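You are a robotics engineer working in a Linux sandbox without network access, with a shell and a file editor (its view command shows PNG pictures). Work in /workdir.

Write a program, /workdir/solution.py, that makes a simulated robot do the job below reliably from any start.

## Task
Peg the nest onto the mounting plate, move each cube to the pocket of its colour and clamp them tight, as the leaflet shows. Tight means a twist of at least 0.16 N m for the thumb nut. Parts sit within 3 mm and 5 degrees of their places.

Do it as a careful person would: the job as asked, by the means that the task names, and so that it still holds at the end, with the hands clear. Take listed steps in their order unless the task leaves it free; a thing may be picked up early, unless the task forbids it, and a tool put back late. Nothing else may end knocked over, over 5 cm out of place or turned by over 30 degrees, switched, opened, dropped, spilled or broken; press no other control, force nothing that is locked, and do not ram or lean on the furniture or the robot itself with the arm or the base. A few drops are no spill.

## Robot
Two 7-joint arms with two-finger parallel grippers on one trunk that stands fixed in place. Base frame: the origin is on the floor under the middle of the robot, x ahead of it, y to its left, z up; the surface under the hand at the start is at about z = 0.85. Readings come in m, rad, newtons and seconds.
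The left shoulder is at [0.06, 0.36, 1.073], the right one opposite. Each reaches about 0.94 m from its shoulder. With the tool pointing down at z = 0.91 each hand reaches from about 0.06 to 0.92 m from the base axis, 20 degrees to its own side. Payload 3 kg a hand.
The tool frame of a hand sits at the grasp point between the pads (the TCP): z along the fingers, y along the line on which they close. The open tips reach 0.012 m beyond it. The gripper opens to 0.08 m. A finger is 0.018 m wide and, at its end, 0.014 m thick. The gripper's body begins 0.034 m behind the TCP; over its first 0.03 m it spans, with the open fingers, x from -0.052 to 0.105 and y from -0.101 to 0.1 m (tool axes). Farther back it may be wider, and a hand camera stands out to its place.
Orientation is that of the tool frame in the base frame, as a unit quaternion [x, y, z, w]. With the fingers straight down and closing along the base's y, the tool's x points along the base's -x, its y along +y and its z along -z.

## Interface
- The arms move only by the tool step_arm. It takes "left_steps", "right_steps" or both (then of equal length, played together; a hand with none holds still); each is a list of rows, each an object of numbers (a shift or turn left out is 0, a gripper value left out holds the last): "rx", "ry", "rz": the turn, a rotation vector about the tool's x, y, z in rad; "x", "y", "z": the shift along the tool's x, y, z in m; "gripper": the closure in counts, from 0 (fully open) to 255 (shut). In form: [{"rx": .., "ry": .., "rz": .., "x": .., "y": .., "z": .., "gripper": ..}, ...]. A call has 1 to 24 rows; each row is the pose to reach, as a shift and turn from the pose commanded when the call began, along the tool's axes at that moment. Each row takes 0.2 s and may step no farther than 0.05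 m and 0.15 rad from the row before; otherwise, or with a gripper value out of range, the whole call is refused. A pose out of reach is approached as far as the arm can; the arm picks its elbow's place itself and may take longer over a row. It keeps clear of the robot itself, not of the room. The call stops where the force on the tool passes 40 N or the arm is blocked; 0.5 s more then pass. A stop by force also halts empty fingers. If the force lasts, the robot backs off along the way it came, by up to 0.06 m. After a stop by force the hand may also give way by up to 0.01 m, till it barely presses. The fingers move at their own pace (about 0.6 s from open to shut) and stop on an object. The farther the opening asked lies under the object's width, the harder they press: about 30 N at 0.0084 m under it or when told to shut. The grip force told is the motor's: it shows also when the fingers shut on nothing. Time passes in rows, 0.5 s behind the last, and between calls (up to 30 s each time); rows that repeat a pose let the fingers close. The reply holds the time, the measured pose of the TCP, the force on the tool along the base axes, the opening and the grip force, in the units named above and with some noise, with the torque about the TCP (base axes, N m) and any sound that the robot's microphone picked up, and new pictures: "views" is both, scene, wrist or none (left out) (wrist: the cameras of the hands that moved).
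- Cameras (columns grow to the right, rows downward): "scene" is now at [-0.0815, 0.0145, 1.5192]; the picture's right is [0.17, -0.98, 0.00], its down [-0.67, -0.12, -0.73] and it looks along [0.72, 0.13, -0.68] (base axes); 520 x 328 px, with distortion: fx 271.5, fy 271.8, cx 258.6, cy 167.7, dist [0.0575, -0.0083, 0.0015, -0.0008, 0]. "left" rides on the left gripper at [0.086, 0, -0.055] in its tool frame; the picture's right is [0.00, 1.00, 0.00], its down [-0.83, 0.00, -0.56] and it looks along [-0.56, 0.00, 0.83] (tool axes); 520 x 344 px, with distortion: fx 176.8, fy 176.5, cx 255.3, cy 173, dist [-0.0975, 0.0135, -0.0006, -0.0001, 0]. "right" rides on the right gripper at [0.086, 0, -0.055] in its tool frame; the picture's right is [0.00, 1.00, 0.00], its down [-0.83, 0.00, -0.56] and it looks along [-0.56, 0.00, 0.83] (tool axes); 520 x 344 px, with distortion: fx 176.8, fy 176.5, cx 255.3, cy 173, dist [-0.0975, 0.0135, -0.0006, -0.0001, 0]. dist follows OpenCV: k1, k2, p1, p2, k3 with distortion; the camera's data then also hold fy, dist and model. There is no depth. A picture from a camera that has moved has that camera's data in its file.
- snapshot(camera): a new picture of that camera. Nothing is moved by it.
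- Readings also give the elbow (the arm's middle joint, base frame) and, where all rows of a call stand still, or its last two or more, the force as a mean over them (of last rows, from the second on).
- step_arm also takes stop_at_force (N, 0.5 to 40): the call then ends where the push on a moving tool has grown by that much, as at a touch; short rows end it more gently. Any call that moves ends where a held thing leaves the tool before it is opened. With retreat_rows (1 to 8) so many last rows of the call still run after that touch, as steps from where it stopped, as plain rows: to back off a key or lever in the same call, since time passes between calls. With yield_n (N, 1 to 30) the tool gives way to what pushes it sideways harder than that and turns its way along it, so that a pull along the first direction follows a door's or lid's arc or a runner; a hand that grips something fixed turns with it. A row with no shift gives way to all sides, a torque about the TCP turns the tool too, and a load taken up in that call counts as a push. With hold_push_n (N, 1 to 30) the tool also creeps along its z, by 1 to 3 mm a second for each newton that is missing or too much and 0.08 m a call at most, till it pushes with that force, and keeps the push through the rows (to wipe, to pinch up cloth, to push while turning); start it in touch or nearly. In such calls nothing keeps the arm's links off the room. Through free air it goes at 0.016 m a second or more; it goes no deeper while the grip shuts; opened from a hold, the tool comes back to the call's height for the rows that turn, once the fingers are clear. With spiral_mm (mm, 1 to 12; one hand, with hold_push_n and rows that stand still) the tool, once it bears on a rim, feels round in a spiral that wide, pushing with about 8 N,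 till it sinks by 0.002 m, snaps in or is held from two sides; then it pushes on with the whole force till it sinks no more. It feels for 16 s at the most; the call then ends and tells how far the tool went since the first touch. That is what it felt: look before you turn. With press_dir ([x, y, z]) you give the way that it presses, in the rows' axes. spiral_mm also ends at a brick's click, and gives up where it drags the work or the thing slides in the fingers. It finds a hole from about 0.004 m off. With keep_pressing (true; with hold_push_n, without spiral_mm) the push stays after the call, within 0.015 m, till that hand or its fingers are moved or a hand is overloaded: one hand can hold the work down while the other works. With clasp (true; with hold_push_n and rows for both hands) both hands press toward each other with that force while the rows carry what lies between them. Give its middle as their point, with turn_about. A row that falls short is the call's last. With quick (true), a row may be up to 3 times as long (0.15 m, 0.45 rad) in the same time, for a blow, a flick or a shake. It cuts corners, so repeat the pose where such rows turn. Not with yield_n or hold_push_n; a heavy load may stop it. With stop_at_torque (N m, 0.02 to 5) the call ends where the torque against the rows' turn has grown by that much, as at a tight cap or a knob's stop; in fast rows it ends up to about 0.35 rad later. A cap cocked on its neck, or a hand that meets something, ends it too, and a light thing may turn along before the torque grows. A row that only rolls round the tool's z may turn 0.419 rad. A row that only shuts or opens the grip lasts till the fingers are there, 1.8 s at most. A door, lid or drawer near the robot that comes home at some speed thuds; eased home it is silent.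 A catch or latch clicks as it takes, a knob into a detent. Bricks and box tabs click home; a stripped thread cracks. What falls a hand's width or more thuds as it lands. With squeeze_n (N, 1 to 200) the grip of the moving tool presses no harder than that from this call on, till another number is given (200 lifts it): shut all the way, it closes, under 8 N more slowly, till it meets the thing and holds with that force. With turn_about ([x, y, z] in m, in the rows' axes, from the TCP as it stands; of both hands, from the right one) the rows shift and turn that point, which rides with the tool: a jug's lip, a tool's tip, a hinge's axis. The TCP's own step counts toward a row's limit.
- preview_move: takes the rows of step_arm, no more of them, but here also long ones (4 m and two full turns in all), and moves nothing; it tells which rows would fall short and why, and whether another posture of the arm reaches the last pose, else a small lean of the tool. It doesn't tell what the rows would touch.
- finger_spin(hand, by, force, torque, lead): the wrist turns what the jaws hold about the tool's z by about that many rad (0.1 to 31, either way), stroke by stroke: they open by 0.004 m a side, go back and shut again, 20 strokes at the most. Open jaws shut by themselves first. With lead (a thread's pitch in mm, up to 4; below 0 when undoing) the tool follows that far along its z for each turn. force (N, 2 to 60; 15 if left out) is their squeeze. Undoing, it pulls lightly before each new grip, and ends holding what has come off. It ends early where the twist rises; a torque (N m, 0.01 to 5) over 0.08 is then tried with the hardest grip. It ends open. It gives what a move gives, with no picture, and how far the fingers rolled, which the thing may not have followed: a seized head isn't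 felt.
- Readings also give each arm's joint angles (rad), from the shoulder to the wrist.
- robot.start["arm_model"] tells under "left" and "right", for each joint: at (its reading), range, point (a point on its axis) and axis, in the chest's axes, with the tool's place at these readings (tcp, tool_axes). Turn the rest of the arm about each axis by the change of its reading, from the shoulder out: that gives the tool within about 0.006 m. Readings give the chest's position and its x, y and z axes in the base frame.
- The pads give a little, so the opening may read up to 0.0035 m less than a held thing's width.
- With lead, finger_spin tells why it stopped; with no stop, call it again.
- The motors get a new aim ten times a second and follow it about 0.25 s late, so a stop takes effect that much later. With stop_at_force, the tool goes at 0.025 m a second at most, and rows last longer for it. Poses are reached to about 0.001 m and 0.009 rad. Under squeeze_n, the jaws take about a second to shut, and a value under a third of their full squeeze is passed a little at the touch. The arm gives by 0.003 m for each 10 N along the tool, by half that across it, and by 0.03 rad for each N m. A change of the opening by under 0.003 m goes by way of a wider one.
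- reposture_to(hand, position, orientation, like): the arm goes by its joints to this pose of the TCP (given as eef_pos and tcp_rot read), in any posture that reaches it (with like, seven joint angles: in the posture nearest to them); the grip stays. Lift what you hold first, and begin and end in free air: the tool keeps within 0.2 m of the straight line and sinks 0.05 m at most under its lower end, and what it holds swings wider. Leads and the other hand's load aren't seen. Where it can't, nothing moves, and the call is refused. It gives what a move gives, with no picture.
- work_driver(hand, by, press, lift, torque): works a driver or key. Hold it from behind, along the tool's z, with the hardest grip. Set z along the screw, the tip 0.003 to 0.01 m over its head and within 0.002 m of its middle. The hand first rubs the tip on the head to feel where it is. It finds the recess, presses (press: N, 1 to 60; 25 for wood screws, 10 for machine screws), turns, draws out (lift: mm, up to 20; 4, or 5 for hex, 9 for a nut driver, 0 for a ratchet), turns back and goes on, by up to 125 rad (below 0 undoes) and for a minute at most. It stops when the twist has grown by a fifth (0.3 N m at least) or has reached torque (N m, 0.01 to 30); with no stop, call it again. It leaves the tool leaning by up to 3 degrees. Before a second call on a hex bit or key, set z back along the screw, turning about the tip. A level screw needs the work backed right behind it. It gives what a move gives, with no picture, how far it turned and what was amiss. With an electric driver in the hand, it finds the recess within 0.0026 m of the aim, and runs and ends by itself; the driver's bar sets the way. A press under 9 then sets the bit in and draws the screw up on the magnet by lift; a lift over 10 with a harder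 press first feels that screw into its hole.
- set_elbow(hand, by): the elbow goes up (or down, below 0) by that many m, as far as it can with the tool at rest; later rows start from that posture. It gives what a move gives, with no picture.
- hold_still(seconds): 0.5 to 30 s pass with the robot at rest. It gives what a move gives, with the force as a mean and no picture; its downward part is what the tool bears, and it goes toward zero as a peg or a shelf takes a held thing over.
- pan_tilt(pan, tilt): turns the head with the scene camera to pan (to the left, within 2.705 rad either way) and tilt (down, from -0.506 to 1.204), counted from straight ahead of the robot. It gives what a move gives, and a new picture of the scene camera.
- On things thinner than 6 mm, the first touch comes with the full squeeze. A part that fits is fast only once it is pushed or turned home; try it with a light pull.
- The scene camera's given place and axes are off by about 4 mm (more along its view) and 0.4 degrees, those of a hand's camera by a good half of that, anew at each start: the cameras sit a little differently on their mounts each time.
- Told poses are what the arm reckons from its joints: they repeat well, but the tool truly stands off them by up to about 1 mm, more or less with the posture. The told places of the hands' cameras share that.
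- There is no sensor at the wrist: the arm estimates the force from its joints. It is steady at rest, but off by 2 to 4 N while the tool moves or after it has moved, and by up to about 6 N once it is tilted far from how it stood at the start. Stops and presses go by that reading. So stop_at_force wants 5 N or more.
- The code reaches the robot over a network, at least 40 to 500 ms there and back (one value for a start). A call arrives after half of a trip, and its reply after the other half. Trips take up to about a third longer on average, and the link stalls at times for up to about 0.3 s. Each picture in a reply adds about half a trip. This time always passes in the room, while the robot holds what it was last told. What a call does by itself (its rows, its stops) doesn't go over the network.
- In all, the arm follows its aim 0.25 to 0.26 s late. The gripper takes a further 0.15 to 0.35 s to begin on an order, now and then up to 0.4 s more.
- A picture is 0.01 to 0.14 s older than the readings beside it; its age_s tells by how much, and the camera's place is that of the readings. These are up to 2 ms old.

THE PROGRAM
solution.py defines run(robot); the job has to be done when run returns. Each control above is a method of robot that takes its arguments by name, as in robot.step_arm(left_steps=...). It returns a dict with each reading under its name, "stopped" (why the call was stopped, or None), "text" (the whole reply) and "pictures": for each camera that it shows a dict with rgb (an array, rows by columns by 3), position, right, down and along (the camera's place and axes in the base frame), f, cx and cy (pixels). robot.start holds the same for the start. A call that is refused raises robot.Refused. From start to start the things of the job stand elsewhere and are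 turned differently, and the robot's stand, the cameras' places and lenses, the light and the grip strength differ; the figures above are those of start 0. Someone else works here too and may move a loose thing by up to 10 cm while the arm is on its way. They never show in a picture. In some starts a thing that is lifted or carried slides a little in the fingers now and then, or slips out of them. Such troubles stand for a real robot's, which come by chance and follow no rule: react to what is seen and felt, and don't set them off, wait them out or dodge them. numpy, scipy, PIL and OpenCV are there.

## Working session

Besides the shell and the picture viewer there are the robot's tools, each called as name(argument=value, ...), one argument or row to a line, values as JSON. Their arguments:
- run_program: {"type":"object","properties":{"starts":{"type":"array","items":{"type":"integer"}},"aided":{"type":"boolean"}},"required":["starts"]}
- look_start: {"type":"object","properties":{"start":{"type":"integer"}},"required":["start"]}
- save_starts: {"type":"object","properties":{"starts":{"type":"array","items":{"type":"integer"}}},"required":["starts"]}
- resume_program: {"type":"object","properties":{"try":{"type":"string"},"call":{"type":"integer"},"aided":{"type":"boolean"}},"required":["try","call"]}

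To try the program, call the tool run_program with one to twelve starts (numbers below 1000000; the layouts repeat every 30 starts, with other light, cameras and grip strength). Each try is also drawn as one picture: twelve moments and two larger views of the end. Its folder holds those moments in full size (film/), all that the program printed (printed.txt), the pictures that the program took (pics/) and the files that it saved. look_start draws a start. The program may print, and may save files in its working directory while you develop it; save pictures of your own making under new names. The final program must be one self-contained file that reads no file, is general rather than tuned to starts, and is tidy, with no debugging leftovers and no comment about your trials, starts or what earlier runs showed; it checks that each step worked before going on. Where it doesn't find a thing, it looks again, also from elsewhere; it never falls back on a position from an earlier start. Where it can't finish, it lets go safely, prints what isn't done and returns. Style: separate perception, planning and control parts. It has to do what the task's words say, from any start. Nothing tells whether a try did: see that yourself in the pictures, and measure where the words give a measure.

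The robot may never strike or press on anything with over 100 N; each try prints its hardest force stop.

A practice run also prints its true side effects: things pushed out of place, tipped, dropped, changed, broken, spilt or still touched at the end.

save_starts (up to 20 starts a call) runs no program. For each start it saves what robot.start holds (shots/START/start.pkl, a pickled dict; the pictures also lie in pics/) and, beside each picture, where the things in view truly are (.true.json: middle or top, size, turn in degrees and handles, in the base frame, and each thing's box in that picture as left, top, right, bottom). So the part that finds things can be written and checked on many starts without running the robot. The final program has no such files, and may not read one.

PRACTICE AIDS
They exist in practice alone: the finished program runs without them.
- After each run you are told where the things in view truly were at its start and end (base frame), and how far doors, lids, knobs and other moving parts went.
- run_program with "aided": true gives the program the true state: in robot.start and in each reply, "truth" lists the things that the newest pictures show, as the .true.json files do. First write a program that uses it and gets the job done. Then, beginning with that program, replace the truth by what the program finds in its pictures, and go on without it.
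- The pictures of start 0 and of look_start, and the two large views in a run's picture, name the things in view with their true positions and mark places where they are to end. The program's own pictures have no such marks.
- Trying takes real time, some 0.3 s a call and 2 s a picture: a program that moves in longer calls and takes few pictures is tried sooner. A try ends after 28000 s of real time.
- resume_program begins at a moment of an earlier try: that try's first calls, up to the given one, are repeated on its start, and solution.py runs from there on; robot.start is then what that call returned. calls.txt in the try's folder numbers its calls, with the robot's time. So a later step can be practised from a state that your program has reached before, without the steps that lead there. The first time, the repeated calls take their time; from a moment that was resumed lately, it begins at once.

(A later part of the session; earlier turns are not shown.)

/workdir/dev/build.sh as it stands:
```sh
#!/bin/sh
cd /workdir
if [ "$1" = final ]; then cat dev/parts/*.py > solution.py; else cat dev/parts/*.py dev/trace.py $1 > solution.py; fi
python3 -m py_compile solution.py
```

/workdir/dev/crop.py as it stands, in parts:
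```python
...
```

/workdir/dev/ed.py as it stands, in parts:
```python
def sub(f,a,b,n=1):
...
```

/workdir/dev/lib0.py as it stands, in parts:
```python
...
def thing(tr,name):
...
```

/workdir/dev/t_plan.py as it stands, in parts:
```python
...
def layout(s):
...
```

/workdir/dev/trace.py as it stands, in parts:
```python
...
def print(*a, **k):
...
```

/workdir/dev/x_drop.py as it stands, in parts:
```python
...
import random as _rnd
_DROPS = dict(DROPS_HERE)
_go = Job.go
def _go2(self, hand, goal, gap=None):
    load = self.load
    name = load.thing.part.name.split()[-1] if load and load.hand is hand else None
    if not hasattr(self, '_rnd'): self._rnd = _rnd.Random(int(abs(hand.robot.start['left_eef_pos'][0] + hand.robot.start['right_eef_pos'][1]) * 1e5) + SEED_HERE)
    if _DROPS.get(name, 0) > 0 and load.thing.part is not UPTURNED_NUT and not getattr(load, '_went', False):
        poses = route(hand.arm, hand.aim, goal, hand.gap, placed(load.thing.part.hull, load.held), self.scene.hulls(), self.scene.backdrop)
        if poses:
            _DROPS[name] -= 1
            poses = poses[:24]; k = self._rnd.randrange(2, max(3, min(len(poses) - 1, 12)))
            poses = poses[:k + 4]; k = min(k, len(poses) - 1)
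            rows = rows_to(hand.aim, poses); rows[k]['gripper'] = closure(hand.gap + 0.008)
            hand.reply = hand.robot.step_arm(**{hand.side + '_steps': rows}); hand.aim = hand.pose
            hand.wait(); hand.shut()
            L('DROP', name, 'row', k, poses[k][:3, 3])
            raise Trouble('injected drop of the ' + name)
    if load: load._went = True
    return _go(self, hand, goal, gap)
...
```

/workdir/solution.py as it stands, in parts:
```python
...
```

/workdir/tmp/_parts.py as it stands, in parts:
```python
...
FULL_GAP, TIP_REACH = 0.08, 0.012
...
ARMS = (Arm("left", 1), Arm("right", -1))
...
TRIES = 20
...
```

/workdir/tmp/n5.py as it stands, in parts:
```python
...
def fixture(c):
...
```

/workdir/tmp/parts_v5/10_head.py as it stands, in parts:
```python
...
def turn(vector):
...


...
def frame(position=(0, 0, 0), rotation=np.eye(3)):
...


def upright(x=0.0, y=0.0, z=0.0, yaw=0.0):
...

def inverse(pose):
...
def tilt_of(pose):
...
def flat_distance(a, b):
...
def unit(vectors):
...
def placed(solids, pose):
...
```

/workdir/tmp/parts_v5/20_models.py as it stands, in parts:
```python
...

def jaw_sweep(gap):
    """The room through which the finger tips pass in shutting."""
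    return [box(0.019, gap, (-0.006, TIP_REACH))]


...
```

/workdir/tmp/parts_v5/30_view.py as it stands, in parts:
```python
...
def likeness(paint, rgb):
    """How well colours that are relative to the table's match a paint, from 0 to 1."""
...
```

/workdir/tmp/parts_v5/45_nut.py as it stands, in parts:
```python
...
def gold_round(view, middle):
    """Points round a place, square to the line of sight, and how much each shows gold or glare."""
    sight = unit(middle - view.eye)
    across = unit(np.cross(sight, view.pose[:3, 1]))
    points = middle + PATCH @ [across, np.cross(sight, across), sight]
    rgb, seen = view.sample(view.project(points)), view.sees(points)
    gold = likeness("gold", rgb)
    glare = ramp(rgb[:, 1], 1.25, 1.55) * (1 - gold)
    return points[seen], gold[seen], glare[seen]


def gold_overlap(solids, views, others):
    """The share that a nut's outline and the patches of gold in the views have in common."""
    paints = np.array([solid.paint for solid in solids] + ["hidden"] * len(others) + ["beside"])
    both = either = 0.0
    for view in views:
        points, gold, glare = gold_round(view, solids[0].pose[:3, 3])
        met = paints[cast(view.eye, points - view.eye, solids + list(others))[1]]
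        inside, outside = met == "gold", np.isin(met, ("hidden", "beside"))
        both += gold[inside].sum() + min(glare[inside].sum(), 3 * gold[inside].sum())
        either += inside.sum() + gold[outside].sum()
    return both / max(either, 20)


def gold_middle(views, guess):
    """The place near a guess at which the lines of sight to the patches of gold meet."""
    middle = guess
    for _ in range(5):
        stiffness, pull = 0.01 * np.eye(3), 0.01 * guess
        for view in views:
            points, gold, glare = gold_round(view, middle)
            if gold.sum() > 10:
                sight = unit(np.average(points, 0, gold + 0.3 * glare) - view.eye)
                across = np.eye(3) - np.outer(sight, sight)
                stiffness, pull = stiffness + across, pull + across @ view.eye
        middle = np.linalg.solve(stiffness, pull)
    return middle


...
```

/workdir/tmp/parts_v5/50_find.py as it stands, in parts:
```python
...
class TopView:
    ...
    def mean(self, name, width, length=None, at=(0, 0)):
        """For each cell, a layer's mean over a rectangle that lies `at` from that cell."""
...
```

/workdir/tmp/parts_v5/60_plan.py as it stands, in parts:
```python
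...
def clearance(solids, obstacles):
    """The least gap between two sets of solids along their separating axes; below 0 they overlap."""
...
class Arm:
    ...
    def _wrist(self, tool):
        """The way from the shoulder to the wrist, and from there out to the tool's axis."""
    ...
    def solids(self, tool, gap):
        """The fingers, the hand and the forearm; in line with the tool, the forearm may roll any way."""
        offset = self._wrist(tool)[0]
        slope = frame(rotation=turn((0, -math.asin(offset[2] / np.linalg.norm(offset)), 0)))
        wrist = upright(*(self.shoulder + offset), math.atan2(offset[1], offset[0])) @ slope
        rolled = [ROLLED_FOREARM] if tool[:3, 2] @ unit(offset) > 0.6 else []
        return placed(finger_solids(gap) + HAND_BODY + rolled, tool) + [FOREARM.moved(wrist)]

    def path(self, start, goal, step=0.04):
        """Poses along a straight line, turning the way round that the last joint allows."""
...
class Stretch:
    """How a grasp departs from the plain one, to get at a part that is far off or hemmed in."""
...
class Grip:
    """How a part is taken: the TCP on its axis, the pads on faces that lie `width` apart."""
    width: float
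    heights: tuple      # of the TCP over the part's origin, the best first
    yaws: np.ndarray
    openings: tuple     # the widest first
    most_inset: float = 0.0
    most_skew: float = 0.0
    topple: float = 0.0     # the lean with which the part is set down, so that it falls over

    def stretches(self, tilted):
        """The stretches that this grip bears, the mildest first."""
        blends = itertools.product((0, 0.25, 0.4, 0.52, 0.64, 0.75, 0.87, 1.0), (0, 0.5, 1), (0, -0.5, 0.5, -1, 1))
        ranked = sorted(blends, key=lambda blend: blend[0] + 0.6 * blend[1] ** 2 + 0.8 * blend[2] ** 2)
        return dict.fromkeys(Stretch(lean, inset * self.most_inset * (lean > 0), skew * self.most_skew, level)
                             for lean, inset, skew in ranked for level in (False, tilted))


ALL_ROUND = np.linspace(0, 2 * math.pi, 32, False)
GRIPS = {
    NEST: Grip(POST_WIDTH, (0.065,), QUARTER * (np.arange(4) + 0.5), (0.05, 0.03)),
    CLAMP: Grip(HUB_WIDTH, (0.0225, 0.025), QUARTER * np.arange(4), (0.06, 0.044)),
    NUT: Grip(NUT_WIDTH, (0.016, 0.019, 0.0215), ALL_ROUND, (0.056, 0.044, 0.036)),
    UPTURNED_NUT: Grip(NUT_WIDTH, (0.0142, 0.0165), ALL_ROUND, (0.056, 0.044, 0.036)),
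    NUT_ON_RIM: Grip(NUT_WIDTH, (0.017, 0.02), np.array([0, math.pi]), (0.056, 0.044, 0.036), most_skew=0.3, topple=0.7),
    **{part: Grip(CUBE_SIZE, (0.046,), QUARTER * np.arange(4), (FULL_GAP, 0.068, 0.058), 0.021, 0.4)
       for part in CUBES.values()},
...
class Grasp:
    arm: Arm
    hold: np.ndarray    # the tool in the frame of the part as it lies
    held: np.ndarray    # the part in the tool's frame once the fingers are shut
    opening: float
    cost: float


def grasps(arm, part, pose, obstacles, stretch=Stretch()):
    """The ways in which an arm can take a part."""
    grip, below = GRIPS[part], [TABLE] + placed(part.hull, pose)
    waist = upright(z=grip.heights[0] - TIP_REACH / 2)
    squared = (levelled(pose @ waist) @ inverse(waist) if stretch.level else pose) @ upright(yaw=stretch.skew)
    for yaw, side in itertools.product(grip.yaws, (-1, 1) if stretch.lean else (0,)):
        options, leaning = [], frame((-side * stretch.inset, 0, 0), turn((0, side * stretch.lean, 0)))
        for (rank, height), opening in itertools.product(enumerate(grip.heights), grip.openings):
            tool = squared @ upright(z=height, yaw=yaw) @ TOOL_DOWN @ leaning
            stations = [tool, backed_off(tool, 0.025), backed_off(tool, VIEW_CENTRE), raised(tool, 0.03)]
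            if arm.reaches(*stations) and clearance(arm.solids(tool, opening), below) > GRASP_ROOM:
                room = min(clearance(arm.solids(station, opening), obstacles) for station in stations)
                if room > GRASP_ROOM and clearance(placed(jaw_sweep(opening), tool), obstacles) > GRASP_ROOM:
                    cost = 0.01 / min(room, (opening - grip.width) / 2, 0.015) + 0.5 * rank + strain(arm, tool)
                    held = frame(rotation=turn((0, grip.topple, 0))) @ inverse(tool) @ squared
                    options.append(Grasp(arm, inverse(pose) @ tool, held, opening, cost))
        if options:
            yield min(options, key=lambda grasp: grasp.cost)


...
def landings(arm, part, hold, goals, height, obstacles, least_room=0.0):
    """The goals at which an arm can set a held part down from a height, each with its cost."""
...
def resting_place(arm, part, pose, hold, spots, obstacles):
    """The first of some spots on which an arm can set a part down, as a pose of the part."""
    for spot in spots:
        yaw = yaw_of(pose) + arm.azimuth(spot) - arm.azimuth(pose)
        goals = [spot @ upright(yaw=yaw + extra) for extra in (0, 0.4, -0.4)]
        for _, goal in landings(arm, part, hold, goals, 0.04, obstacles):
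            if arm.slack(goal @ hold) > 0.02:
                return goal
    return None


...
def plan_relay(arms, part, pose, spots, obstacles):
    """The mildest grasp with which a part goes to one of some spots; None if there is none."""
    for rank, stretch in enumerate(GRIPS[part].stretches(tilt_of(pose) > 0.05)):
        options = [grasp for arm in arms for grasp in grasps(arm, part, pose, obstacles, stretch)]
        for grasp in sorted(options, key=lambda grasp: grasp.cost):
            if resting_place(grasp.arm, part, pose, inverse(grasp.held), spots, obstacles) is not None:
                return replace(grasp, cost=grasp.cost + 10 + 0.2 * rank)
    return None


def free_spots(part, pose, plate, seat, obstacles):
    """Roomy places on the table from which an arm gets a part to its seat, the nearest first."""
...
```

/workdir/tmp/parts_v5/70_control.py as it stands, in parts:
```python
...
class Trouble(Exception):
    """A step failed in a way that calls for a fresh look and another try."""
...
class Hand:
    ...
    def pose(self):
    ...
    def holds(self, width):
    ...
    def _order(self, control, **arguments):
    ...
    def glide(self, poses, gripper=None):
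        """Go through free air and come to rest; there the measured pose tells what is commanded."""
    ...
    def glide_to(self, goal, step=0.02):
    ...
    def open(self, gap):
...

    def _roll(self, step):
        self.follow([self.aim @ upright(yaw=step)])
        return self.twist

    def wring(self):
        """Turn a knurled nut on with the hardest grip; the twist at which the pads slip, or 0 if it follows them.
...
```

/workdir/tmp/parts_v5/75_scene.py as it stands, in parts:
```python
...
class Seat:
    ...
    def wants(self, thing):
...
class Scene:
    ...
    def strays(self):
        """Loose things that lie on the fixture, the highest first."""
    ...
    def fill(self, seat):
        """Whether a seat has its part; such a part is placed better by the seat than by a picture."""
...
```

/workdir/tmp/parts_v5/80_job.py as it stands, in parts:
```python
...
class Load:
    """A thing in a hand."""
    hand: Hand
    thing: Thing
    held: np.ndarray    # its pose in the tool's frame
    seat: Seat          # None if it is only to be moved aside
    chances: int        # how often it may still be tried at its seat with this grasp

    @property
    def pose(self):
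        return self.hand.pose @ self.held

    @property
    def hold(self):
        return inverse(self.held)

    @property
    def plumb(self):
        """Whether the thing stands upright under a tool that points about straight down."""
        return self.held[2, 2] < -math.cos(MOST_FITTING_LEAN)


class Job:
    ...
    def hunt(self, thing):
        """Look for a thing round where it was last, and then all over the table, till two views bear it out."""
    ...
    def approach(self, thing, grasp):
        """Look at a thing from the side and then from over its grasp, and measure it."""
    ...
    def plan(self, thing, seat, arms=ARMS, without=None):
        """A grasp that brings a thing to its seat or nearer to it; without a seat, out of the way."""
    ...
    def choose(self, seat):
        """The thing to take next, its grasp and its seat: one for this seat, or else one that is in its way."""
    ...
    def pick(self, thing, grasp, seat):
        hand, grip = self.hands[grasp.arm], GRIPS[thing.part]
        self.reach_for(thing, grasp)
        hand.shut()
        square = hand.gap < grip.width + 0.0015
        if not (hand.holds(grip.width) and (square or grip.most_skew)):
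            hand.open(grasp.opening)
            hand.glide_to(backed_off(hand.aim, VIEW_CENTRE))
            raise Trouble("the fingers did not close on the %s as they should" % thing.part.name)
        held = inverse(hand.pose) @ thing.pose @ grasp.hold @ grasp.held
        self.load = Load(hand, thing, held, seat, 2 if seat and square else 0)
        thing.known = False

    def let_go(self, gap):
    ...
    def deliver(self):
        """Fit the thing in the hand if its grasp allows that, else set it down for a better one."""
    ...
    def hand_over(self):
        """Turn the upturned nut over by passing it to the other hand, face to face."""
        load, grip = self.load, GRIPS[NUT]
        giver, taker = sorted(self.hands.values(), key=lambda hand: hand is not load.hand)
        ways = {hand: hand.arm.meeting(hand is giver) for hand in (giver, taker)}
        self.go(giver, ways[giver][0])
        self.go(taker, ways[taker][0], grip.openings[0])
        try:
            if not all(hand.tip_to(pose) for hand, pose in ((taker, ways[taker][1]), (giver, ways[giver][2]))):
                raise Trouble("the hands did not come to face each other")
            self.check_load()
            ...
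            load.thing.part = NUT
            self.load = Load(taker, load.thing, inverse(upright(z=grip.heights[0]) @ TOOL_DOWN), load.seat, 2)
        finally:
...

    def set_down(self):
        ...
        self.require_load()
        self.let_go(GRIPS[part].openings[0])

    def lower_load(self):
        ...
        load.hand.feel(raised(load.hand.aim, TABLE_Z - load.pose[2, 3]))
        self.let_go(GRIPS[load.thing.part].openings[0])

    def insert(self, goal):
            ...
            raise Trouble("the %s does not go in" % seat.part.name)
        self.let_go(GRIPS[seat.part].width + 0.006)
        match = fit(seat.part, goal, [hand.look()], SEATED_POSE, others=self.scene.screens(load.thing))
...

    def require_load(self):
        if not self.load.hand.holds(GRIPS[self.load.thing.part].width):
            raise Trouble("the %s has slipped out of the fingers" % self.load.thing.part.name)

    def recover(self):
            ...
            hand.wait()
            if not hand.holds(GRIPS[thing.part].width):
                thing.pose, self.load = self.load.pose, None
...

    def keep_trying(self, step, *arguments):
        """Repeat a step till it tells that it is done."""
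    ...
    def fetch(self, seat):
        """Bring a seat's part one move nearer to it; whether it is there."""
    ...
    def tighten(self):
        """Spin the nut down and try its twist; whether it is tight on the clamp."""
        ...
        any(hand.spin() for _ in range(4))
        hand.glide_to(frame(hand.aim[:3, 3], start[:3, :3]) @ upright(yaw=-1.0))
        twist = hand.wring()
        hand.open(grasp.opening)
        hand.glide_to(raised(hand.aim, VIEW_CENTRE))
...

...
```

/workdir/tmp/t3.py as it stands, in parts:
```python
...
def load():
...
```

```bash
cd /workdir; python3 dev/lg.py 033_start161 167 200 | grep -v nofind | cut -c1-170 | head -50; python3 dev/crop.py "thumb nut" 60 033_start161:175,179 033_start172:178,183 2>&1 | tail -1; ls runs/033_start161/1[789]*.pkl runs/033_start172/1[78]*.pkl | tr '\n' ' '
```

```text
#167 step L 13r t370.4 [ 0.6644 -0.0997 1.0158] F [0.9 -0.1 -1.4] Tz -0.01 gap 0.0341 0.0
#168 step L 4r t371.8 [ 0.6644 -0.1 1.015 ] F [1.3 -0.4 -0.2] Tz 0.06 gap 0.0341 0.1
#169 step L 1r g255 t373.1 [ 0.6644 -0.1 1.015 ] F [1.5 -0.6 -0.3] Tz 0.12 gap 0.0 31.3
DROP nut row 9 [ 0.6412 -0.0239  0.9875]
PRINT #169 Trying again: injected drop of the nut
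#170 step L 4r t374.5 [ 0.6644 -0.0999 1.015 ] F [1.7 -0.6 0.0] Tz 0.09 gap 0.0 30.7
#171 step L 7r t376.5 [ 0.6645 -0.1001 1.0747] F [1.8 -1.3 -1.0] Tz 0.04 gap 0.0 31.3
#172 step L 24r t381.9 [0.453 0.4772 1.1505] F [1.1 -0.4 -0.4] Tz 0.04 gap 0.0 31.6
#173 step R 16r g0 t385.8 [ 0.6352 -0.175 1.0424] F [-1.2 0.2 0.2] Tz 0.11 gap 0.0801 0.0
#174 snap R
#175 step R 9r g0 t388.5 [ 0.5888 -0.1298 1.044 ] F [-0.6 0.6 0.3] Tz 0.17 gap 0.0801 0.0
#176 snap R
   fit thumb nut (0.6696 -0.0000 0.8502 y0.0 t10.1) d [0. 0. 0.] q 0.86/0.99 n24 found v1 err [ 14.2 16.6 -19.9] dyaw -9.0 tt 90
   fit thumb nut (0.6594 -0.0112 0.8653 y-0.0 t13.2) d [0. 0. 0.] q 0.84/0.91 n24 found v1 err [ 3.6 5.5 -4.9] dyaw -9.0 tt 90
   fit thumb nut (0.6551 -0.0156 0.8711 y-0.0 t11.3) d [0. 0. 0.] q 0.82/0.93 n23 found v1 err [-0.4 1. 0.9] dyaw -9.0 tt 90
#177 step R 17r t393.2 [ 0.4504 -0.48 1.1496] F [0.3 0.2 -0.3] Tz 0.1 gap 0.0801 0.1
#178 step L 21r g0 t398.0 [0.6605 0.039 0.9861] F [0.6 -0.2 -0.3] Tz -0.05 gap 0.0801 0.1
#179 snap L
   fit thumb nut/RIM (0.6539 -0.0114 0.8678 y53.4 t4.5) d [-5.5 -0.2 2.5] q 0.71/1.00 n154 any nutfit v2 err [-1. 4.3 3.4] dyaw -0.6 tt 90
   fit thumb nut/RIM (0.6540 -0.0115 0.8678 y53.4 t4.5) d [ 0.1 -0.1 -0. ] q 0.86/1.00 n111 inplace v1 err [-0.9 4.3 3.4] dyaw -0.6 tt 90
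PRINT #179 Trying again: there is no way to take the thumb nut
#180 step L 6r g0 t409.4 [0.6376 0.066 1.0432] F [1.9 -0.4 0.5] Tz -0.01 gap 0.0801 0.1
#181 snap L
   fit thumb nut (0.6596 -0.0243 0.8499 y0.0 t8.7) d [0. 0. 0.] q 0.56/1.00 n71 found v1 err [ 4.5 -7.8 -20.2] dyaw -9.0 tt 90
   ...4 fits, best: thumb nut (0.6596 -0.0243 0.8499 y0.0 t8.7) d [0. 0. 0.] q 0.56/1.00 n71 found v1 err [ 4.5 -7.8 -20.2] dyaw -9.0 tt 90
#182 step L 19r t414.6 [0.4505 0.4762 1.1512] F [0.6 -0.2 -0.5] Tz 0.09 gap 0.0801 0.0
#183 step R 19r g0 t419.1 [ 0.6461 -0.0826 1.011 ] F [-0.4 0.9 -1.0] Tz 0.13 gap 0.0801 0.0
#184 snap R
   fit thumb nut/RIM (0.6467 -0.0162 0.8676 y-162.5 t38.9) d [-9.8 -8.6 -2.6] q 0.67/1.00 n111 any nutfit v2 err [ 2.7 3.9 -1.6] dyaw 8.5 tt 90
   fit thumb nut/RIM (0.6467 -0.0163 0.8676 y-162.5 t38.9) d [ 0. -0.1 -0. ] q 0.68/0.52 n28 inplace v1 err [ 2.7 3.8 -1.6] dyaw 8.5 tt 90
#185 step R 15r g0 t427.3 [ 0.7179 -0.0376 1.0104] F [0.1 -1.1 -0.1] Tz 0.08 gap 0.0801 0.0
#186 snap R
   fit thumb nut/RIM (0.6553 -0.0122 0.8648 y49.1 t3.0) d [-2. 0.2 0.3] q 0.63/1.00 n178 any nutfit v2 err [-0.9 2.3 0.2] dyaw -4.9 tt 90
   fit thumb nut/RIM (0.6553 -0.0122 0.8648 y49.2 t3.0) d [ 0. 0. -0.] q 0.54/1.00 n94 inplace v1 err [-0.9 2.3 0.1] dyaw -4.8 tt 90
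PRINT #186 Trying again: there is no way to take the thumb nut
#187 step R 24r t440.9 [ 0.4511 -0.4809 1.1508] F [0.4 0.5 0.1] Tz 0.1 gap 0.0801 0.0
#188 step L 19r g0 t445.3 [0.6394 0.0651 1.0433] F [3.2 -1.2 0.4] Tz -0.04 gap 0.0801 0.1
#189 snap L
   fit thumb nut (0.6571 -0.0251 0.8503 y-0.0 t2.0) d [0. 0. 0.] q 0.54/1.00 n71 found v1 err [ 2.9 -8.3 -19.7] dyaw -9.0 tt 90
   ...4 fits, best: thumb nut (0.6571 -0.0251 0.8503 y-0.0 t2.0) d [0. 0. 0.] q 0.54/1.00 n71 found v1 err [ 2.9 -8.3 -19.7] dyaw -9.0 tt 90
#190 step L 19r t450.3 [0.4505 0.4776 1.1476] F [1.3 -1.4 -1.0] Tz -0.06 gap 0.0801 0.2
#191 step R 19r g0 t454.7 [ 0.6425 -0.0835 1.0108] F [-1.1 -0.1 0.0] Tz 0.0 gap 0.0801 0.1
#192 snap R
   fit thumb nut/UP (0.6590 -0.0119 0.8729 y0.0 t41.0) d [ 4.4 -2.5 2.7] q 0.60/0.88 n150 any nutfit v2 err [-0.3 5. 1. ] dyaw -9.0 tt 90
   fit thumb nut/UP (0.6587 -0.0120 0.8729 y-0.0 t41.0) d [-0.3 -0.1 -0. ] q 0.55/0.39 n37 inplace v1 err [-0.5 4.9 1. ] dyaw -9.0 tt 90
#193 step R 15r g0 t462.6 [ 0.7153 -0.0379 1.0114] F [0.8 0.6 -1.3] Tz 0.14 gap 0.0801 0.0
#194 snap R
   fit thumb nut/UP (0.6555 -0.0106 0.8734 y-0.0 t39.3) d [-0.6 3.6 9.1] q 0.52/1.00 n205 any nutfit v2 err [-0.4 1.6 1.6] dyaw -9.0 tt 90
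   fit thumb nut/UP (0.6554 -0.0107 0.8734 y0.0 t39.3) d [-0. -0. 0.] q 0.50/0.94 n112 inplace v1 err [-0.4 1.6 1.6] dyaw -9.0 tt 90
#195 step R 24r t478.6 [ 0.4496 -0.4802 1.1492] F [-0.2 1.3 0.0] Tz 0.11 gap 0.0801 0.1
FileNotFoundError: [Errno 2] No such file or directory: '/workdir/runs/033_start161/175.pkl'
runs/033_start161/174.pkl runs/033_start161/176.pkl runs/033_start161/179.pkl runs/033_start161/181.pkl runs/033_start161/184.pkl runs/033_start161/186.pkl runs/033_start161/189.pkl runs/033_start161/192.pkl runs/033_start161/194.pkl runs/033_start161/197.pkl runs/033_start161/199.pkl runs/033_start172/171.pkl runs/033_start172/173.pkl runs/033_start172/175.pkl runs/033_start172/178.pkl runs/033_start172/180.pkl runs/033_start172/183.pkl runs/033_start172/186.pkl runs/033_start172/189.pkl 
```

```bash
cd /workdir; cat > tmp/e1.py <<'E'
import sys; sys.path.insert(0,'dev')
from ed import sub
sub('20','''def jaw_sweep(gap):
    """The room through which the finger tips pass in shutting."""
    return [box(0.019, gap, (-0.006, TIP_REACH))]
''','''def jaw_sweep(gap, width):
    """The room through which the finger tips pass in shutting on a thing."""
    return [box(0.019, (side * width / 2, side * gap / 2), (-0.006, TIP_REACH)) for side in (-1, 1)]
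''')
sub('45','''    """Points round a place, square to the line of sight, and how much each shows gold or glare."""''',
'''    """Points round a place, square to the line of sight, and how much each shows gold, glare or orange."""''')
sub('45','''    return points[seen], gold[seen], glare[seen]
''','''    return points[seen], gold[seen], glare[seen], likeness("orange", rgb)[seen]
''')
sub('45','''    """The share that a nut's outline and the patches of gold in the views have in common."""''',
'''    """The share that a nut's outline and the patches of gold in the views have in common.

    Within the outline, glare counts where there is gold as well, and so does the orange of a mirrored red cube.
    """''')
sub('45','''        points, gold, glare = gold_round(view, solids[0].pose[:3, 3])''','''        points, gold, glare, orange = gold_round(view, solids[0].pose[:3, 3])''')
sub('45','''        both += gold[inside].sum() + min(glare[inside].sum(), 3 * gold[inside].sum())''',
'''        metal = np.maximum(gold, 0.8 * orange)[inside].sum()
        both += metal + min(glare[inside].sum(), 3 * metal)''')
sub('45','''            points, gold, glare = gold_round(view, middle)''','''            points, gold, glare, _ = gold_round(view, middle)''')

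sub('60','''        """The fingers, the hand and the forearm; in line with the tool, the forearm may roll any way."""
        offset = self._wrist(tool)[0]
        slope = frame(rotation=turn((0, -math.asin(offset[2] / np.linalg.norm(offset)), 0)))
        wrist = upright(*(self.shoulder + offset), math.atan2(offset[1], offset[0])) @ slope
        rolled = [ROLLED_FOREARM] if tool[:3, 2] @ unit(offset) > 0.6 else []
''','''        """The fingers, the hand and the forearm; in line with the tool, the forearm may roll any way."""
        offset = self._wrist(tool)[0]
        along, across = unit(offset), unit(np.cross(offset, tool[:3, 2]))
        wrist = frame(self.shoulder + offset, np.column_stack([along, across, np.cross(along, across)]))
        rolled = [ROLLED_FOREARM] if tool[:3, 2] @ along > 0.6 else []
''')
sub('60','''    topple: float = 0.0     # the lean with which the part is set down, so that it falls over
''','''    topple: float = 0.0     # the lean with which the part is set down, so that it falls over
    spare: "Grip" = None    # for where this one finds no room
''')
sub('60','''ALL_ROUND = np.linspace(0, 2 * math.pi, 32, False)
''','''ALL_ROUND, NUT_OPENINGS = np.linspace(0, 2 * math.pi, 32, False), (0.056, 0.044, 0.036)
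BY_ITS_FACES = Grip(NUT_HEIGHT, (0.017, 0.02), QUARTER * np.array([1, 3]), NUT_OPENINGS, most_skew=1.0)
''')
sub('60','''ALL_ROUND, (0.056, 0.044, 0.036)),
    UPTURNED_NUT: Grip(NUT_WIDTH, (0.0142, 0.0165), ALL_ROUND, (0.056, 0.044, 0.036)),
    NUT_ON_RIM: Grip(NUT_WIDTH, (0.017, 0.02), np.array([0, math.pi]), (0.056, 0.044, 0.036), most_skew=0.3, topple=0.7),
''','''ALL_ROUND, NUT_OPENINGS),
    UPTURNED_NUT: Grip(NUT_WIDTH, (0.0142, 0.0165), ALL_ROUND, NUT_OPENINGS),
    NUT_ON_RIM: Grip(NUT_WIDTH, (0.017, 0.02), QUARTER * np.array([0, 2]), NUT_OPENINGS,
                     most_skew=0.3, topple=0.7, spare=BY_ITS_FACES),
''')
sub('60','''    arm: Arm
    hold: np.ndarray ''','''    arm: Arm
    grip: Grip
    hold: np.ndarray ''')
sub('60','''def grasps(arm, part, pose, obstacles, stretch=Stretch()):
    """The ways in which an arm can take a part."""
    grip, below = GRIPS[part], [TABLE] + placed(part.hull, pose)
''','''def grasps(arm, part, pose, obstacles, grip=None, stretch=Stretch()):
    """The ways in which an arm can take a part."""
    grip, below = grip or GRIPS[part], [TABLE] + placed(part.hull, pose)
''')
sub('60','''                if room > GRASP_ROOM and clearance(placed(jaw_sweep(opening), tool), obstacles) > GRASP_ROOM:''',
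'''                if min(room, clearance(placed(jaw_sweep(opening, grip.width), tool), obstacles)) > GRASP_ROOM:''')
sub('60','''Grasp(arm, inverse(pose) @ tool''','''Grasp(arm, grip, inverse(pose) @ tool''')
sub('60','''landings(arm, part, hold, goals, 0.04, obstacles):''','''landings(arm, part, hold, goals, 0.04, obstacles, 0.01):''')
sub('60','''    for rank, stretch in enumerate(GRIPS[part].stretches(tilt_of(pose) > 0.05)):
        options = [grasp for arm in arms for grasp in grasps(arm, part, pose, obstacles, stretch)]
''','''    grips = filter(None, (GRIPS[part], GRIPS[part].spare))
    ways = [(grip, stretch) for grip in grips for stretch in grip.stretches(tilt_of(pose) > 0.05)]
    for rank, way in enumerate(ways):
        options = [grasp for arm in arms for grasp in grasps(arm, part, pose, obstacles, *way)]
''')

sub('70','''    def _roll(self, step):''','''    def unwind(self, beyond):
        """Roll back to an angle beyond the middle of the last joint's range, with the elbow up."""
        middle = np.mean(self.robot.start["arm_model"][self.side]["range"][-1])
        roll = self.reply[self.side + "_joint angles"][-1] - middle - beyond
        self.glide(self.aim @ upright(yaw=yaw) for yaw in np.linspace(0, roll, math.ceil(abs(roll) / 0.14) + 1))
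        self._order(self.robot.set_elbow, hand=self.side, by=0.2)

    def _roll(self, step):''')

sub('80','''    held: np.ndarray    # its pose in the tool's frame
''','''    grip: Grip
    held: np.ndarray    # its pose in the tool's frame
''')
sub('80','''        hand, grip = self.hands[grasp.arm], GRIPS[thing.part]''','''        hand, grip = self.hands[grasp.arm], grasp.grip''')
sub('80','''Load(hand, thing, held, seat''','''Load(hand, thing, grip, held, seat''')
sub('80','''Load(taker, load.thing, inverse(''','''Load(taker, load.thing, grip, inverse(''')
sub('80','''        self.let_go(GRIPS[part].openings[0])''','''        self.let_go(load.grip.openings[0])''')
sub('80','''        self.let_go(GRIPS[load.thing.part].openings[0])''','''        self.let_go(load.grip.openings[0])''')
sub('80','''        self.let_go(GRIPS[seat.part].width + 0.006)''','''        self.let_go(load.grip.width + 0.006)''')
sub('80','''holds(GRIPS[self.load.thing.part].width)''','''holds(self.load.grip.width)''')
sub('80','''            if not hand.holds(GRIPS[thing.part].width):''','''            if not hand.holds(self.load.grip.width):''')
sub('80','''        hand.glide_to(frame(hand.aim[:3, 3], start[:3, :3]) @ upright(yaw=-1.0))
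        twist = hand.wring()
''','''        hand.open(grasp.opening)
        hand.unwind(0.7)
        twist = hand.wring() if flat_distance(hand.pose, start) < 0.004 else 0.0
''')
E
python3 tmp/e1.py; cat dev/ed.py; grep -n "GRIPS" dev/parts/*.py
```

```text
def sub(f,a,b,n=1):
    f='/workdir/dev/parts/'+[x for x in __import__('os').listdir('/workdir/dev/parts') if x.startswith(f)][0]
    s=open(f).read(); assert s.count(a)>=1,(f,a)
    assert n==0 or s.count(a)==1,('many',f,a)
    open(f,'w').write(s.replace(a,b))
dev/parts/60_plan.py:197:GRIPS = {
dev/parts/60_plan.py:221:    grip, below = grip or GRIPS[part], [TABLE] + placed(part.hull, pose)
dev/parts/60_plan.py:252:    gap = GRIPS[part].width + 0.006
dev/parts/60_plan.py:288:    grips = filter(None, (GRIPS[part], GRIPS[part].spare))
dev/parts/80_job.py:227:        load, grip = self.load, GRIPS[NUT]
```

```bash
cd /workdir; cat > tmp/e2.py <<'E'
import sys; sys.path.insert(0,'dev')
from ed import sub
sub('60','(FULL_GAP, 0.068, 0.058)','(FULL_GAP, 0.068, 0.056)')
sub('75','''    seated: bool = False
''','''    seated: bool = False
    hemmed_in: bool = False     # whether no grasp was found for it as it lies
''')
sub('75','''        return seat.thing is not None

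''','''        return seat.thing is not None

    def vacancy(self):
        """The first seat that lacks its part; None if all are filled."""
        return next((seat for seat in self.seats if not self.fill(seat)), None)

''')
sub('80','TRIES = 20\n','MOST_LOOKS, MOST_MOVES = 5, 60\n')
sub('80','''        loose, strays = [thing for thing in self.scene.loose if thing.known], self.scene.strays()
        for stray in strays:
            if not seat.wants(stray) and (grasp := self.plan(stray, None)):
                return stray, grasp, None
        things = list(filter(seat.wants, strays)) or list(filter(seat.wants, loose))
        options = [(thing, grasp, seat) for thing in things if (grasp := self.plan(thing, seat))]
        if options:
            return min(options, key=lambda option: option[1].cost)
        for thing, other in itertools.product(things, loose):
            if (other is not thing and flat_distance(thing.pose, other.pose) < 0.25
                    and self.plan(thing, seat, without=other) and (grasp := self.plan(other, None))):
                return other, grasp, None
        for thing in things:
            thing.known = False
        raise Trouble("there is no way to take the %s" % seat.part.name)
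''','''        loose, strays = [thing for thing in self.scene.loose if thing.known], self.scene.strays()
        for stray in strays:
            if not seat.wants(stray) and (grasp := self.plan(stray, None)):
                return stray, grasp, None
        things = strays or list(filter(seat.wants, loose))
        options = [(thing, grasp, seat) for thing in filter(seat.wants, things) if (grasp := self.plan(thing, seat))]
        if options:
            return min(options, key=lambda option: option[1].cost)
        for other in self.hindrances(things, loose):
            if grasp := self.plan(other, None):
                return other, grasp, None
        for thing in things:
            thing.known, thing.hemmed_in = False, True
        raise Trouble("there is no way to take the %s" % things[0].part.name)

    def hindrances(self, things, loose):
        """What may keep the fingers from some things: a neighbour, or what was last put on the fixture."""
        for thing, other in itertools.product(things, loose):
            if (other is not thing and flat_distance(thing.pose, other.pose) < 0.25
                    and self.plan(thing, None, without=other)):
                yield other
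        if any(stray.hemmed_in for stray in self.scene.strays()):
            yield from [seat.thing for seat in self.scene.seats[1:] if seat.thing is not None][-1:]
''')
sub('80','''        thing.known = False

    def let_go''','''        thing.known = thing.hemmed_in = False

    def let_go''')
sub('80','''    def keep_trying(self, step, *arguments):
        """Repeat a step till it tells that it is done."""
        for _ in range(TRIES):''','''    def keep_trying(self, tries, step, *arguments):
        """Repeat a step till it tells that it is done."""
        for _ in range(tries):''')
sub('80','''        """Bring a seat's part one move nearer to it; whether it is there."""
        scene = self.scene
        if self.load is None:
            for thing in scene.loose:
                if not thing.known and seat.wants(thing):
                    self.hunt(thing)
            thing, grasp, goal = self.choose(seat)
            self.approach(thing, grasp)
            if scene.fill(seat):
                return True
            grasp = self.plan(thing, goal, [grasp.arm])
            if grasp is None:
                return False
            self.pick(thing, grasp, goal)
        self.deliver()
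        return scene.fill(seat)
''','''        """Take up a seat's part or what is in its way, unless a look shows the seat to be filled."""
        scene = self.scene
        for thing in scene.loose:
            if not thing.known and (seat.wants(thing) or thing.pose is not None):
                self.hunt(thing)
        if not scene.fill(seat):
            thing, grasp, goal = self.choose(seat)
            self.approach(thing, grasp)
            if not scene.fill(seat) and (grasp := self.plan(thing, goal, [grasp.arm])):
                self.pick(thing, grasp, goal)
''')
sub('80','''        if not scene.fill(seat):
            self.keep_trying(self.fetch, seat)
        options''','''        options''')
sub('80','''    def finish(self):''','''    def advance(self):
        """Make the next move toward the finished fixture; whether it is finished."""
        if self.load is None:
            seat = self.scene.vacancy()
            if seat is None:
                return self.tighten()
            self.fetch(seat)
        if self.load is not None:
            self.deliver()
        return False

    def finish(self):''')
sub('80','''        undone = ["the''','''        self.scene.vacancy()
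        undone = ["the''')
sub('80','''            self.keep_trying(self.survey)
            for arm in reversed(ARMS):
                self.keep_trying(self.calibrate, arm)
            for seat in self.scene.seats:
                self.keep_trying(self.fetch, seat)
            self.keep_trying(self.tighten)
''','''            self.keep_trying(MOST_LOOKS, self.survey)
            for arm in reversed(ARMS):
                self.keep_trying(MOST_LOOKS, self.calibrate, arm)
            self.keep_trying(MOST_MOVES, self.advance)
''')
E
python3 tmp/e2.py; python3 - <<'E'
import pickle
s=pickle.load(open('/workdir/shots/0/start.pkl','rb'))['arm_model']['right']; print(s['range'][-1], s['axis'][-1], s['at'][-1])
E
cat dev/t_lib.py; sh dev/build.sh; cd /workdir; time python3 dev/t_plan.py 2>&1 | cut -c1-200
```

```text
[-3.64774, 2.07694] [0.0001, 0.0001, -1.0] 0.35936
import glob,pickle,time,sys,os
_src=''.join(open(f).read() for f in sorted(glob.glob('/workdir/dev/parts/*.py')))
open('/workdir/tmp/_parts.py','w').write(_src)
sys.path.insert(0,'/workdir/tmp')
from _parts import *
import _parts as M
np.set_printoptions(precision=2, suppress=True, linewidth=170)
def loadv(f,corr=np.zeros(6)):
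    d=pickle.load(open(f,'rb'));p=d['pic'];L=d['last'];hand=[]
    for h in('left','right'):
        T=frame(L[h+'_eef_pos'],Rotation.from_quat(L[h+'_tcp_rot']).as_matrix())
        if np.linalg.norm(T[:3,3]-p['position'])<0.12:
            hand=placed(finger_solids(L[h+'_finger_gap'])+HAND_BODY[:1],T); tool=T
    v=View(p,corr,np.zeros(3),hand); v.truth=d['truth']; v.last=L
    if hand: v.tool=tool
    return v
def draw(view,matches,sc=3,crop=True,others=()):
    im=cv2.resize((np.clip(view.image[...,::-1]*0.6,0,1)**0.85*255).astype(np.uint8),None,fx=sc,fy=sc,interpolation=cv2.INTER_CUBIC)
    allp=[]
    for m in matches:
        s=observe(view,m.part,m.pose,1.5,others)
        if not len(s[0]): continue
        e=edge_errors(view,m.pose,s); px=view.project(transform(m.pose,s[0])); allp.append(px)
        for p,w,er in zip(px,s[3],e):
            q=((p+0.5)*sc-0.5)*16
            cv2.circle(im,(int(q[0]),int(q[1])),20,(0,255,0) if w>0.5 and abs(er)<0.7 else (255,0,255),-1,cv2.LINE_AA,4)
    if crop and allp:
        a=np.vstack(allp);c=(a.min(0)+a.max(0))/2*sc;h=int(crop)//2 if crop is not True else 150
        im=cv2.getRectSubPix(im,(2*h,2*h),(float(c[0]),float(c[1])))
    return im
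def sheet(ims,cols,out='/workdir/tmp/a.png'):
    H=max(i.shape[0] for i in ims);W=max(i.shape[1] for i in ims)
    ims=[cv2.copyMakeBorder(i,0,H-i.shape[0],0,W-i.shape[1],0) for i in ims]
    while len(ims)%cols: ims.append(np.zeros_like(ims[0]))
    cv2.imwrite(out,np.vstack([np.hstack(ims[i:i+cols]) for i in range(0,len(ims),cols)]))
def label(im,t): cv2.putText(im,t,(3,14),0,0.45,(0,255,255),1,cv2.LINE_AA); return im
NAMES={'cube nest':NEST,'cross clamp':CLAMP,'thumb nut':NUT,'blue cube':CUBES['blue'],'red cube':CUBES['red'],'white cube':CUBES['white']}
def truepose(t):
    part=NAMES[t['name']]
    dz={NEST:0.0505-0.008,CLAMP:0.01,NUT:0.008}.get(part,0.025)
    return upright(t['centre'][0],t['centre'][1],t['centre'][2]-dz,math.radians(t['yaw']+(90 if part is NEST else 0)))
def err(m,t):
    T=truepose(t); mid={NEST:0.0425,CLAMP:0.01,NUT:0.008}.get(m.part,0.025)
    return np.r_[(transform(m.pose,[0,0,mid])-t['centre'])*1000,math.degrees(wrap(yaw_of(m.pose)-yaw_of(T),m.part.period)) if m.part is not NUT else 0,math.degrees(tilt_of(m.pose))-t['tilt']]
0 3s ne:l1.7 bl:r2.5 bl:r2.2 re:r12.4[14,10,s0.0,o80>0.78,-0.22] re:r1.4 wh:r1.6 cl:l1.3 nu:l1.9
1 4s ne:l1.2 bl:r1.7 bl:r12.1[14,0,s0.0,o80>0.76,-0.37] bl:r1.8 re:r1.6 wh:r2.3 cl:l1.3 nu:l1.0
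2 3s ne:l1.6 bl:l2.6 bl:r1.8 re:r17.5[23,0,s0.0,o80>0.78,-0.17] re:r1.8 wh:r2.2 cl:l1.3 nu:l1.0
3 4s ne:l1.3 bl:r1.4 bl:r1.5 re:r1.4 wh:r14.5[37,0,s0.0,o80>0.78,-0.35] wh:r1.4 cl:l1.5 nu:l1.2
4 2s ne:l1.2 bl:r1.7 bl:r1.8 re:r1.6 wh:r2.1 cl:l1.3 nu:l3.7
5 2s ne:l1.0 bl:r1.7 bl:r2.5 re:r1.6 wh:r12.6[23,0,s0.0,o80>0.76,-0.19] wh:r1.7 cl:l1.3 nu:l2.6
6 2s ne:l1.2 bl:r1.7 bl:r1.8 re:r1.5 wh:r23.6[50,0,s0.2,o80>0.76,-0.25] wh:r1.6 cl:l1.3 nu:l6.2
7 5s ne:r1.3 bl:r1.5 bl:r15.1[14,0,s0.0,o80>0.76,-0.36] bl:r1.4 re:r1.4 wh:r32.2[43,10,s0.4,o80>0.76,-0.36] wh:r1.4 cl:l2.0 nu:l1.7
8 4s ne:l1.6 bl:r1.4 bl:r1.5 re:r1.3 wh:r1.3 cl:l1.6 nu:l1.3
9 3s ne:l1.3 bl:r1.6 bl:r1.7 re:r1.5 wh:r1.5 cl:l1.4 nu:l1.3
10 3s ne:l1.1 bl:r1.6 bl:r1.7 re:r14.8[30,0,s0.2,o80>0.76,-0.19] re:r1.4 wh:r1.6 cl:l1.4 nu:l1.2
11 4s ne:l1.5 bl:r1.4 bl:r12.7[23,0,s0.0,o80>0.78,-0.40] bl:r1.4 re:r1.5 wh:r1.4 cl:l1.8 nu:l1.6
12 4s ne:l1.3 bl:r1.5 bl:r12.9[14,0,s0.0,o80>0.76,-0.26] bl:r1.6 re:r1.4 wh:r14.6[37,0,s0.0,o80>0.76,-0.44] wh:r1.4 cl:l1.6 nu:l1.5
13 2s ne:l1.1 bl:r1.7 bl:l11.6[14,0,s0.0,o80>0.73,-0.13] bl:r1.8 re:r1.5 wh:r1.6 cl:l1.3 nu:l1.2
14 2s ne:l1.4 bl:r11.4[0,0,s0.0,o80>0.62,-0.13] bl:l1.8 bl:r14.5[37,0,s0.0,o80>0.80,-0.31] bl:r1.8 re:r2.0 wh:r1.4 cl:l1.3 nu:l1.8
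15 2s ne:l1.7 bl:r10.9[0,0,s0.0,o80>0.66,-0.08] bl:l1.6 bl:r12.5[23,0,s0.0,o80>0.78,-0.26] bl:r1.8 re:r2.7 wh:r1.7 cl:l1.3 nu:l2.1
16 2s ne:l1.3 bl:r1.4 bl:r15.5[43,0,s0.0,o80>0.76,-0.26] bl:r1.5 re:r1.4 wh:r1.4 cl:l1.6 nu:l1.3
17 5s ne:r2.0 bl:r1.4 bl:r12.8[14,0,s0.2,o80>0.78,-0.34] bl:r1.5 re:r1.4 wh:r12.1[14,0,s0.0,o80>0.78,-0.43] wh:r1.4 cl:l1.8 nu:l1.6
18 3s ne:l1.2 bl:r1.5 bl:r1.7 re:r1.4 wh:r1.5 cl:l1.4 nu:l1.2
19 4s ne:l2.2 bl:r1.8 bl:r12.6[14,10,s0.0,o80>0.80,-0.32] bl:r1.4 re:r25.1[43,21,s0.0,o80>0.80,-0.38] re:r1.4 wh:r1.4 cl:l1.8 nu:l1.6
20 3s ne:l1.8 bl:r1.7 bl:r18.4[43,10,s0.0,o80>0.76,-0.37] bl:r1.8 re:r1.5 wh:r1.8 cl:l1.3 nu:l1.0
21 2s ne:l1.3 bl:r1.6 bl:r2.3 re:r1.4 wh:r1.5 cl:l1.4 nu:l1.2
22 3s ne:l1.5 bl:r15.1[23,0,s0.0,o80>0.78,-0.31] bl:r1.4 bl:r11.9[14,0,s0.0,o80>0.78,-0.40] bl:r1.5 re:r1.4 wh:r1.4 cl:l1.8 nu:l2.5
23 3s ne:l1.2 bl:r12.5[23,0,s0.0,o80>0.78,-0.44] bl:r1.4 bl:r28.1[50,11,s0.2,o68>0.72,-0.23] bl:r1.5 re:r1.4 wh:r2.2 cl:l1.5 nu:l2.0
24 2s ne:l1.2 bl:r2.5 bl:r11.5[14,0,s0.0,o80>0.80,-0.33] bl:r1.6 re:r1.5 wh:r1.9 cl:l1.3 nu:l1.0
25 2s ne:l1.2 bl:r1.5 bl:r1.6 re:r1.4 wh:r12.1[14,0,s0.0,o80>0.78,-0.42] wh:r1.4 cl:l1.4 nu:l2.3
26 4s ne:l1.3 bl:r10.7[0,0,s0.0,o80>0.54,-0.20] bl:l2.1 bl:r20.8[43,10,s0.2,o80>0.63,-0.14] bl:r1.9 re:r1.8 wh:r1.7 cl:l1.3 nu:l1.0
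27 2s ne:l1.5 bl:r1.5 bl:r11.4[14,0,s0.0,o80>0.76,-0.47] bl:r1.5 re:r1.3 wh:r13.4[30,0,s0.0,o80>0.76,-0.29] wh:r1.4 cl:l1.6 nu:l1.3
28 4s ne:r1.4 bl:r1.4 bl:r1.9 re:r1.4 wh:r1.5 cl:l1.9 nu:l1.6
29 4s ne:l1.6 bl:r1.5 bl:r1.6 re:r12.4[14,0,s0.0,o80>0.78,-0.42] re:r1.4 wh:r1.4 cl:l1.4 nu:l1.1
real	1m31.619s
user	1m31.553s
sys	0m0.112s
```

```bash
cd /workdir; python3 - <<'E'
import sys; sys.path.insert(0,'dev')
from ed import sub
sub('70','''        """Roll back to an angle beyond the middle of the last joint's range, with the elbow up."""''','''        """Roll back, the way that undoes a screw, to an angle beyond the last joint's middle; raise the elbow."""''')
sub('70','''        roll = self.reply[self.side + "_joint angles"][-1] - middle - beyond''','''        roll = self.arm.sign * (self.reply[self.side + "_joint angles"][-1] - middle) - beyond''')
E
cat > tmp/sy.py <<'E'
import sys; sys.path.insert(0,'dev')
from t_plan import *
L=[layout(s) for s in range(30)]
C=np.array([t[1][:2,3] for _,th,_ in L for t in th if 'cube' in t[0].name])
d=np.linalg.norm(C-(0.06,-0.36),axis=1); print('far',np.sort(d)[-12:].round(3), 'x',C[:,0].min(),C[:,0].max(),'y',C[:,1].min(),C[:,1].max())
for nm in ('nest','clamp','nut'):
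    P=np.array([t[1][:2,3] for _,th,_ in L for t in th if nm in t[0].name]); print(nm,P.min(0),P.max(0),np.sort(np.linalg.norm(P-(0.06,0.36),axis=1))[-4:])
rng=np.random.default_rng(0)
# lone cube at a distance, any yaw
plate,things,fixed=L[0]
for y in (-0.55,-0.36,-0.2):
  for r in (0.88,0.9,0.92,0.94,0.96):
    x=0.06+math.sqrt(r*r-(y+0.36)**2); o=[]
    for yaw in np.radians(np.arange(0,90,15)):
        pose=upright(x,y,0.85,yaw); part=CUBES['red']
        g=plan_relay(ARMS,part,pose,free_spots(part,pose,plate,plate,fixed),fixed); o.append('--' if g is None else '%2.0f'%math.degrees(math.acos(-g.hold[2,2])))
    print(y,r,round(x,3),o)
print(plate[:3,3])
E
python3 tmp/sy.py
```

```text
far [0.87 0.87 0.88 0.88 0.88 0.89 0.9  0.9  0.92 0.92 0.92 0.93] x 0.484 0.985 y -0.588 0.005
nest [ 0.51 -0.01] [0.81 0.3 ] [0.74 0.74 0.75 0.78]
clamp [0.61 0.21] [0.78 0.49] [0.68 0.7  0.72 0.72]
nut [0.46 0.02] [0.83 0.56] [0.7  0.74 0.75 0.78]
-0.55 0.88 0.919 ['30', '30', '37', '37', '30', '30']
-0.55 0.9 0.94 ['37', '43', '43', '50', '37', '37']
-0.55 0.92 0.96 ['43', '43', '57', '57', '43', '50']
-0.55 0.94 0.981 ['50', '50', '--', '50', '50', '50']
-0.55 0.96 1.001 ['--', '--', '--', '--', '--', '--']
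-0.36 0.88 0.94 ['30', '30', '30', '43', '30', '30']
-0.36 0.9 0.96 ['37', '37', '43', '50', '43', '37']
-0.36 0.92 0.98 ['50', '43', '37', '57', '57', '43']
-0.36 0.94 1.0 ['50', '50', '50', '--', '50', '50']
-0.36 0.96 1.02 ['--', '--', '--', '--', '--', '--']
-0.2 0.88 0.925 ['30', '30', '30', '37', '30', '30']
-0.2 0.9 0.946 ['37', '37', '37', '43', '43', '43']
-0.2 0.92 0.966 ['43', '50', '43', '43', '43', '50']
-0.2 0.94 0.986 ['50', '50', '50', '--', '--', '50']
-0.2 0.96 1.007 ['--', '--', '--', '--', '--', '--']
[0.66 0.05 0.86]
```

```bash
cd /workdir; sed -e "s/DROPS_HERE/nut=3/" -e "s/SEED_HERE/2/" dev/x_drop.py > tmp/xd.py && sh dev/build.sh tmp/xd.py
```

```text
(no output)
```

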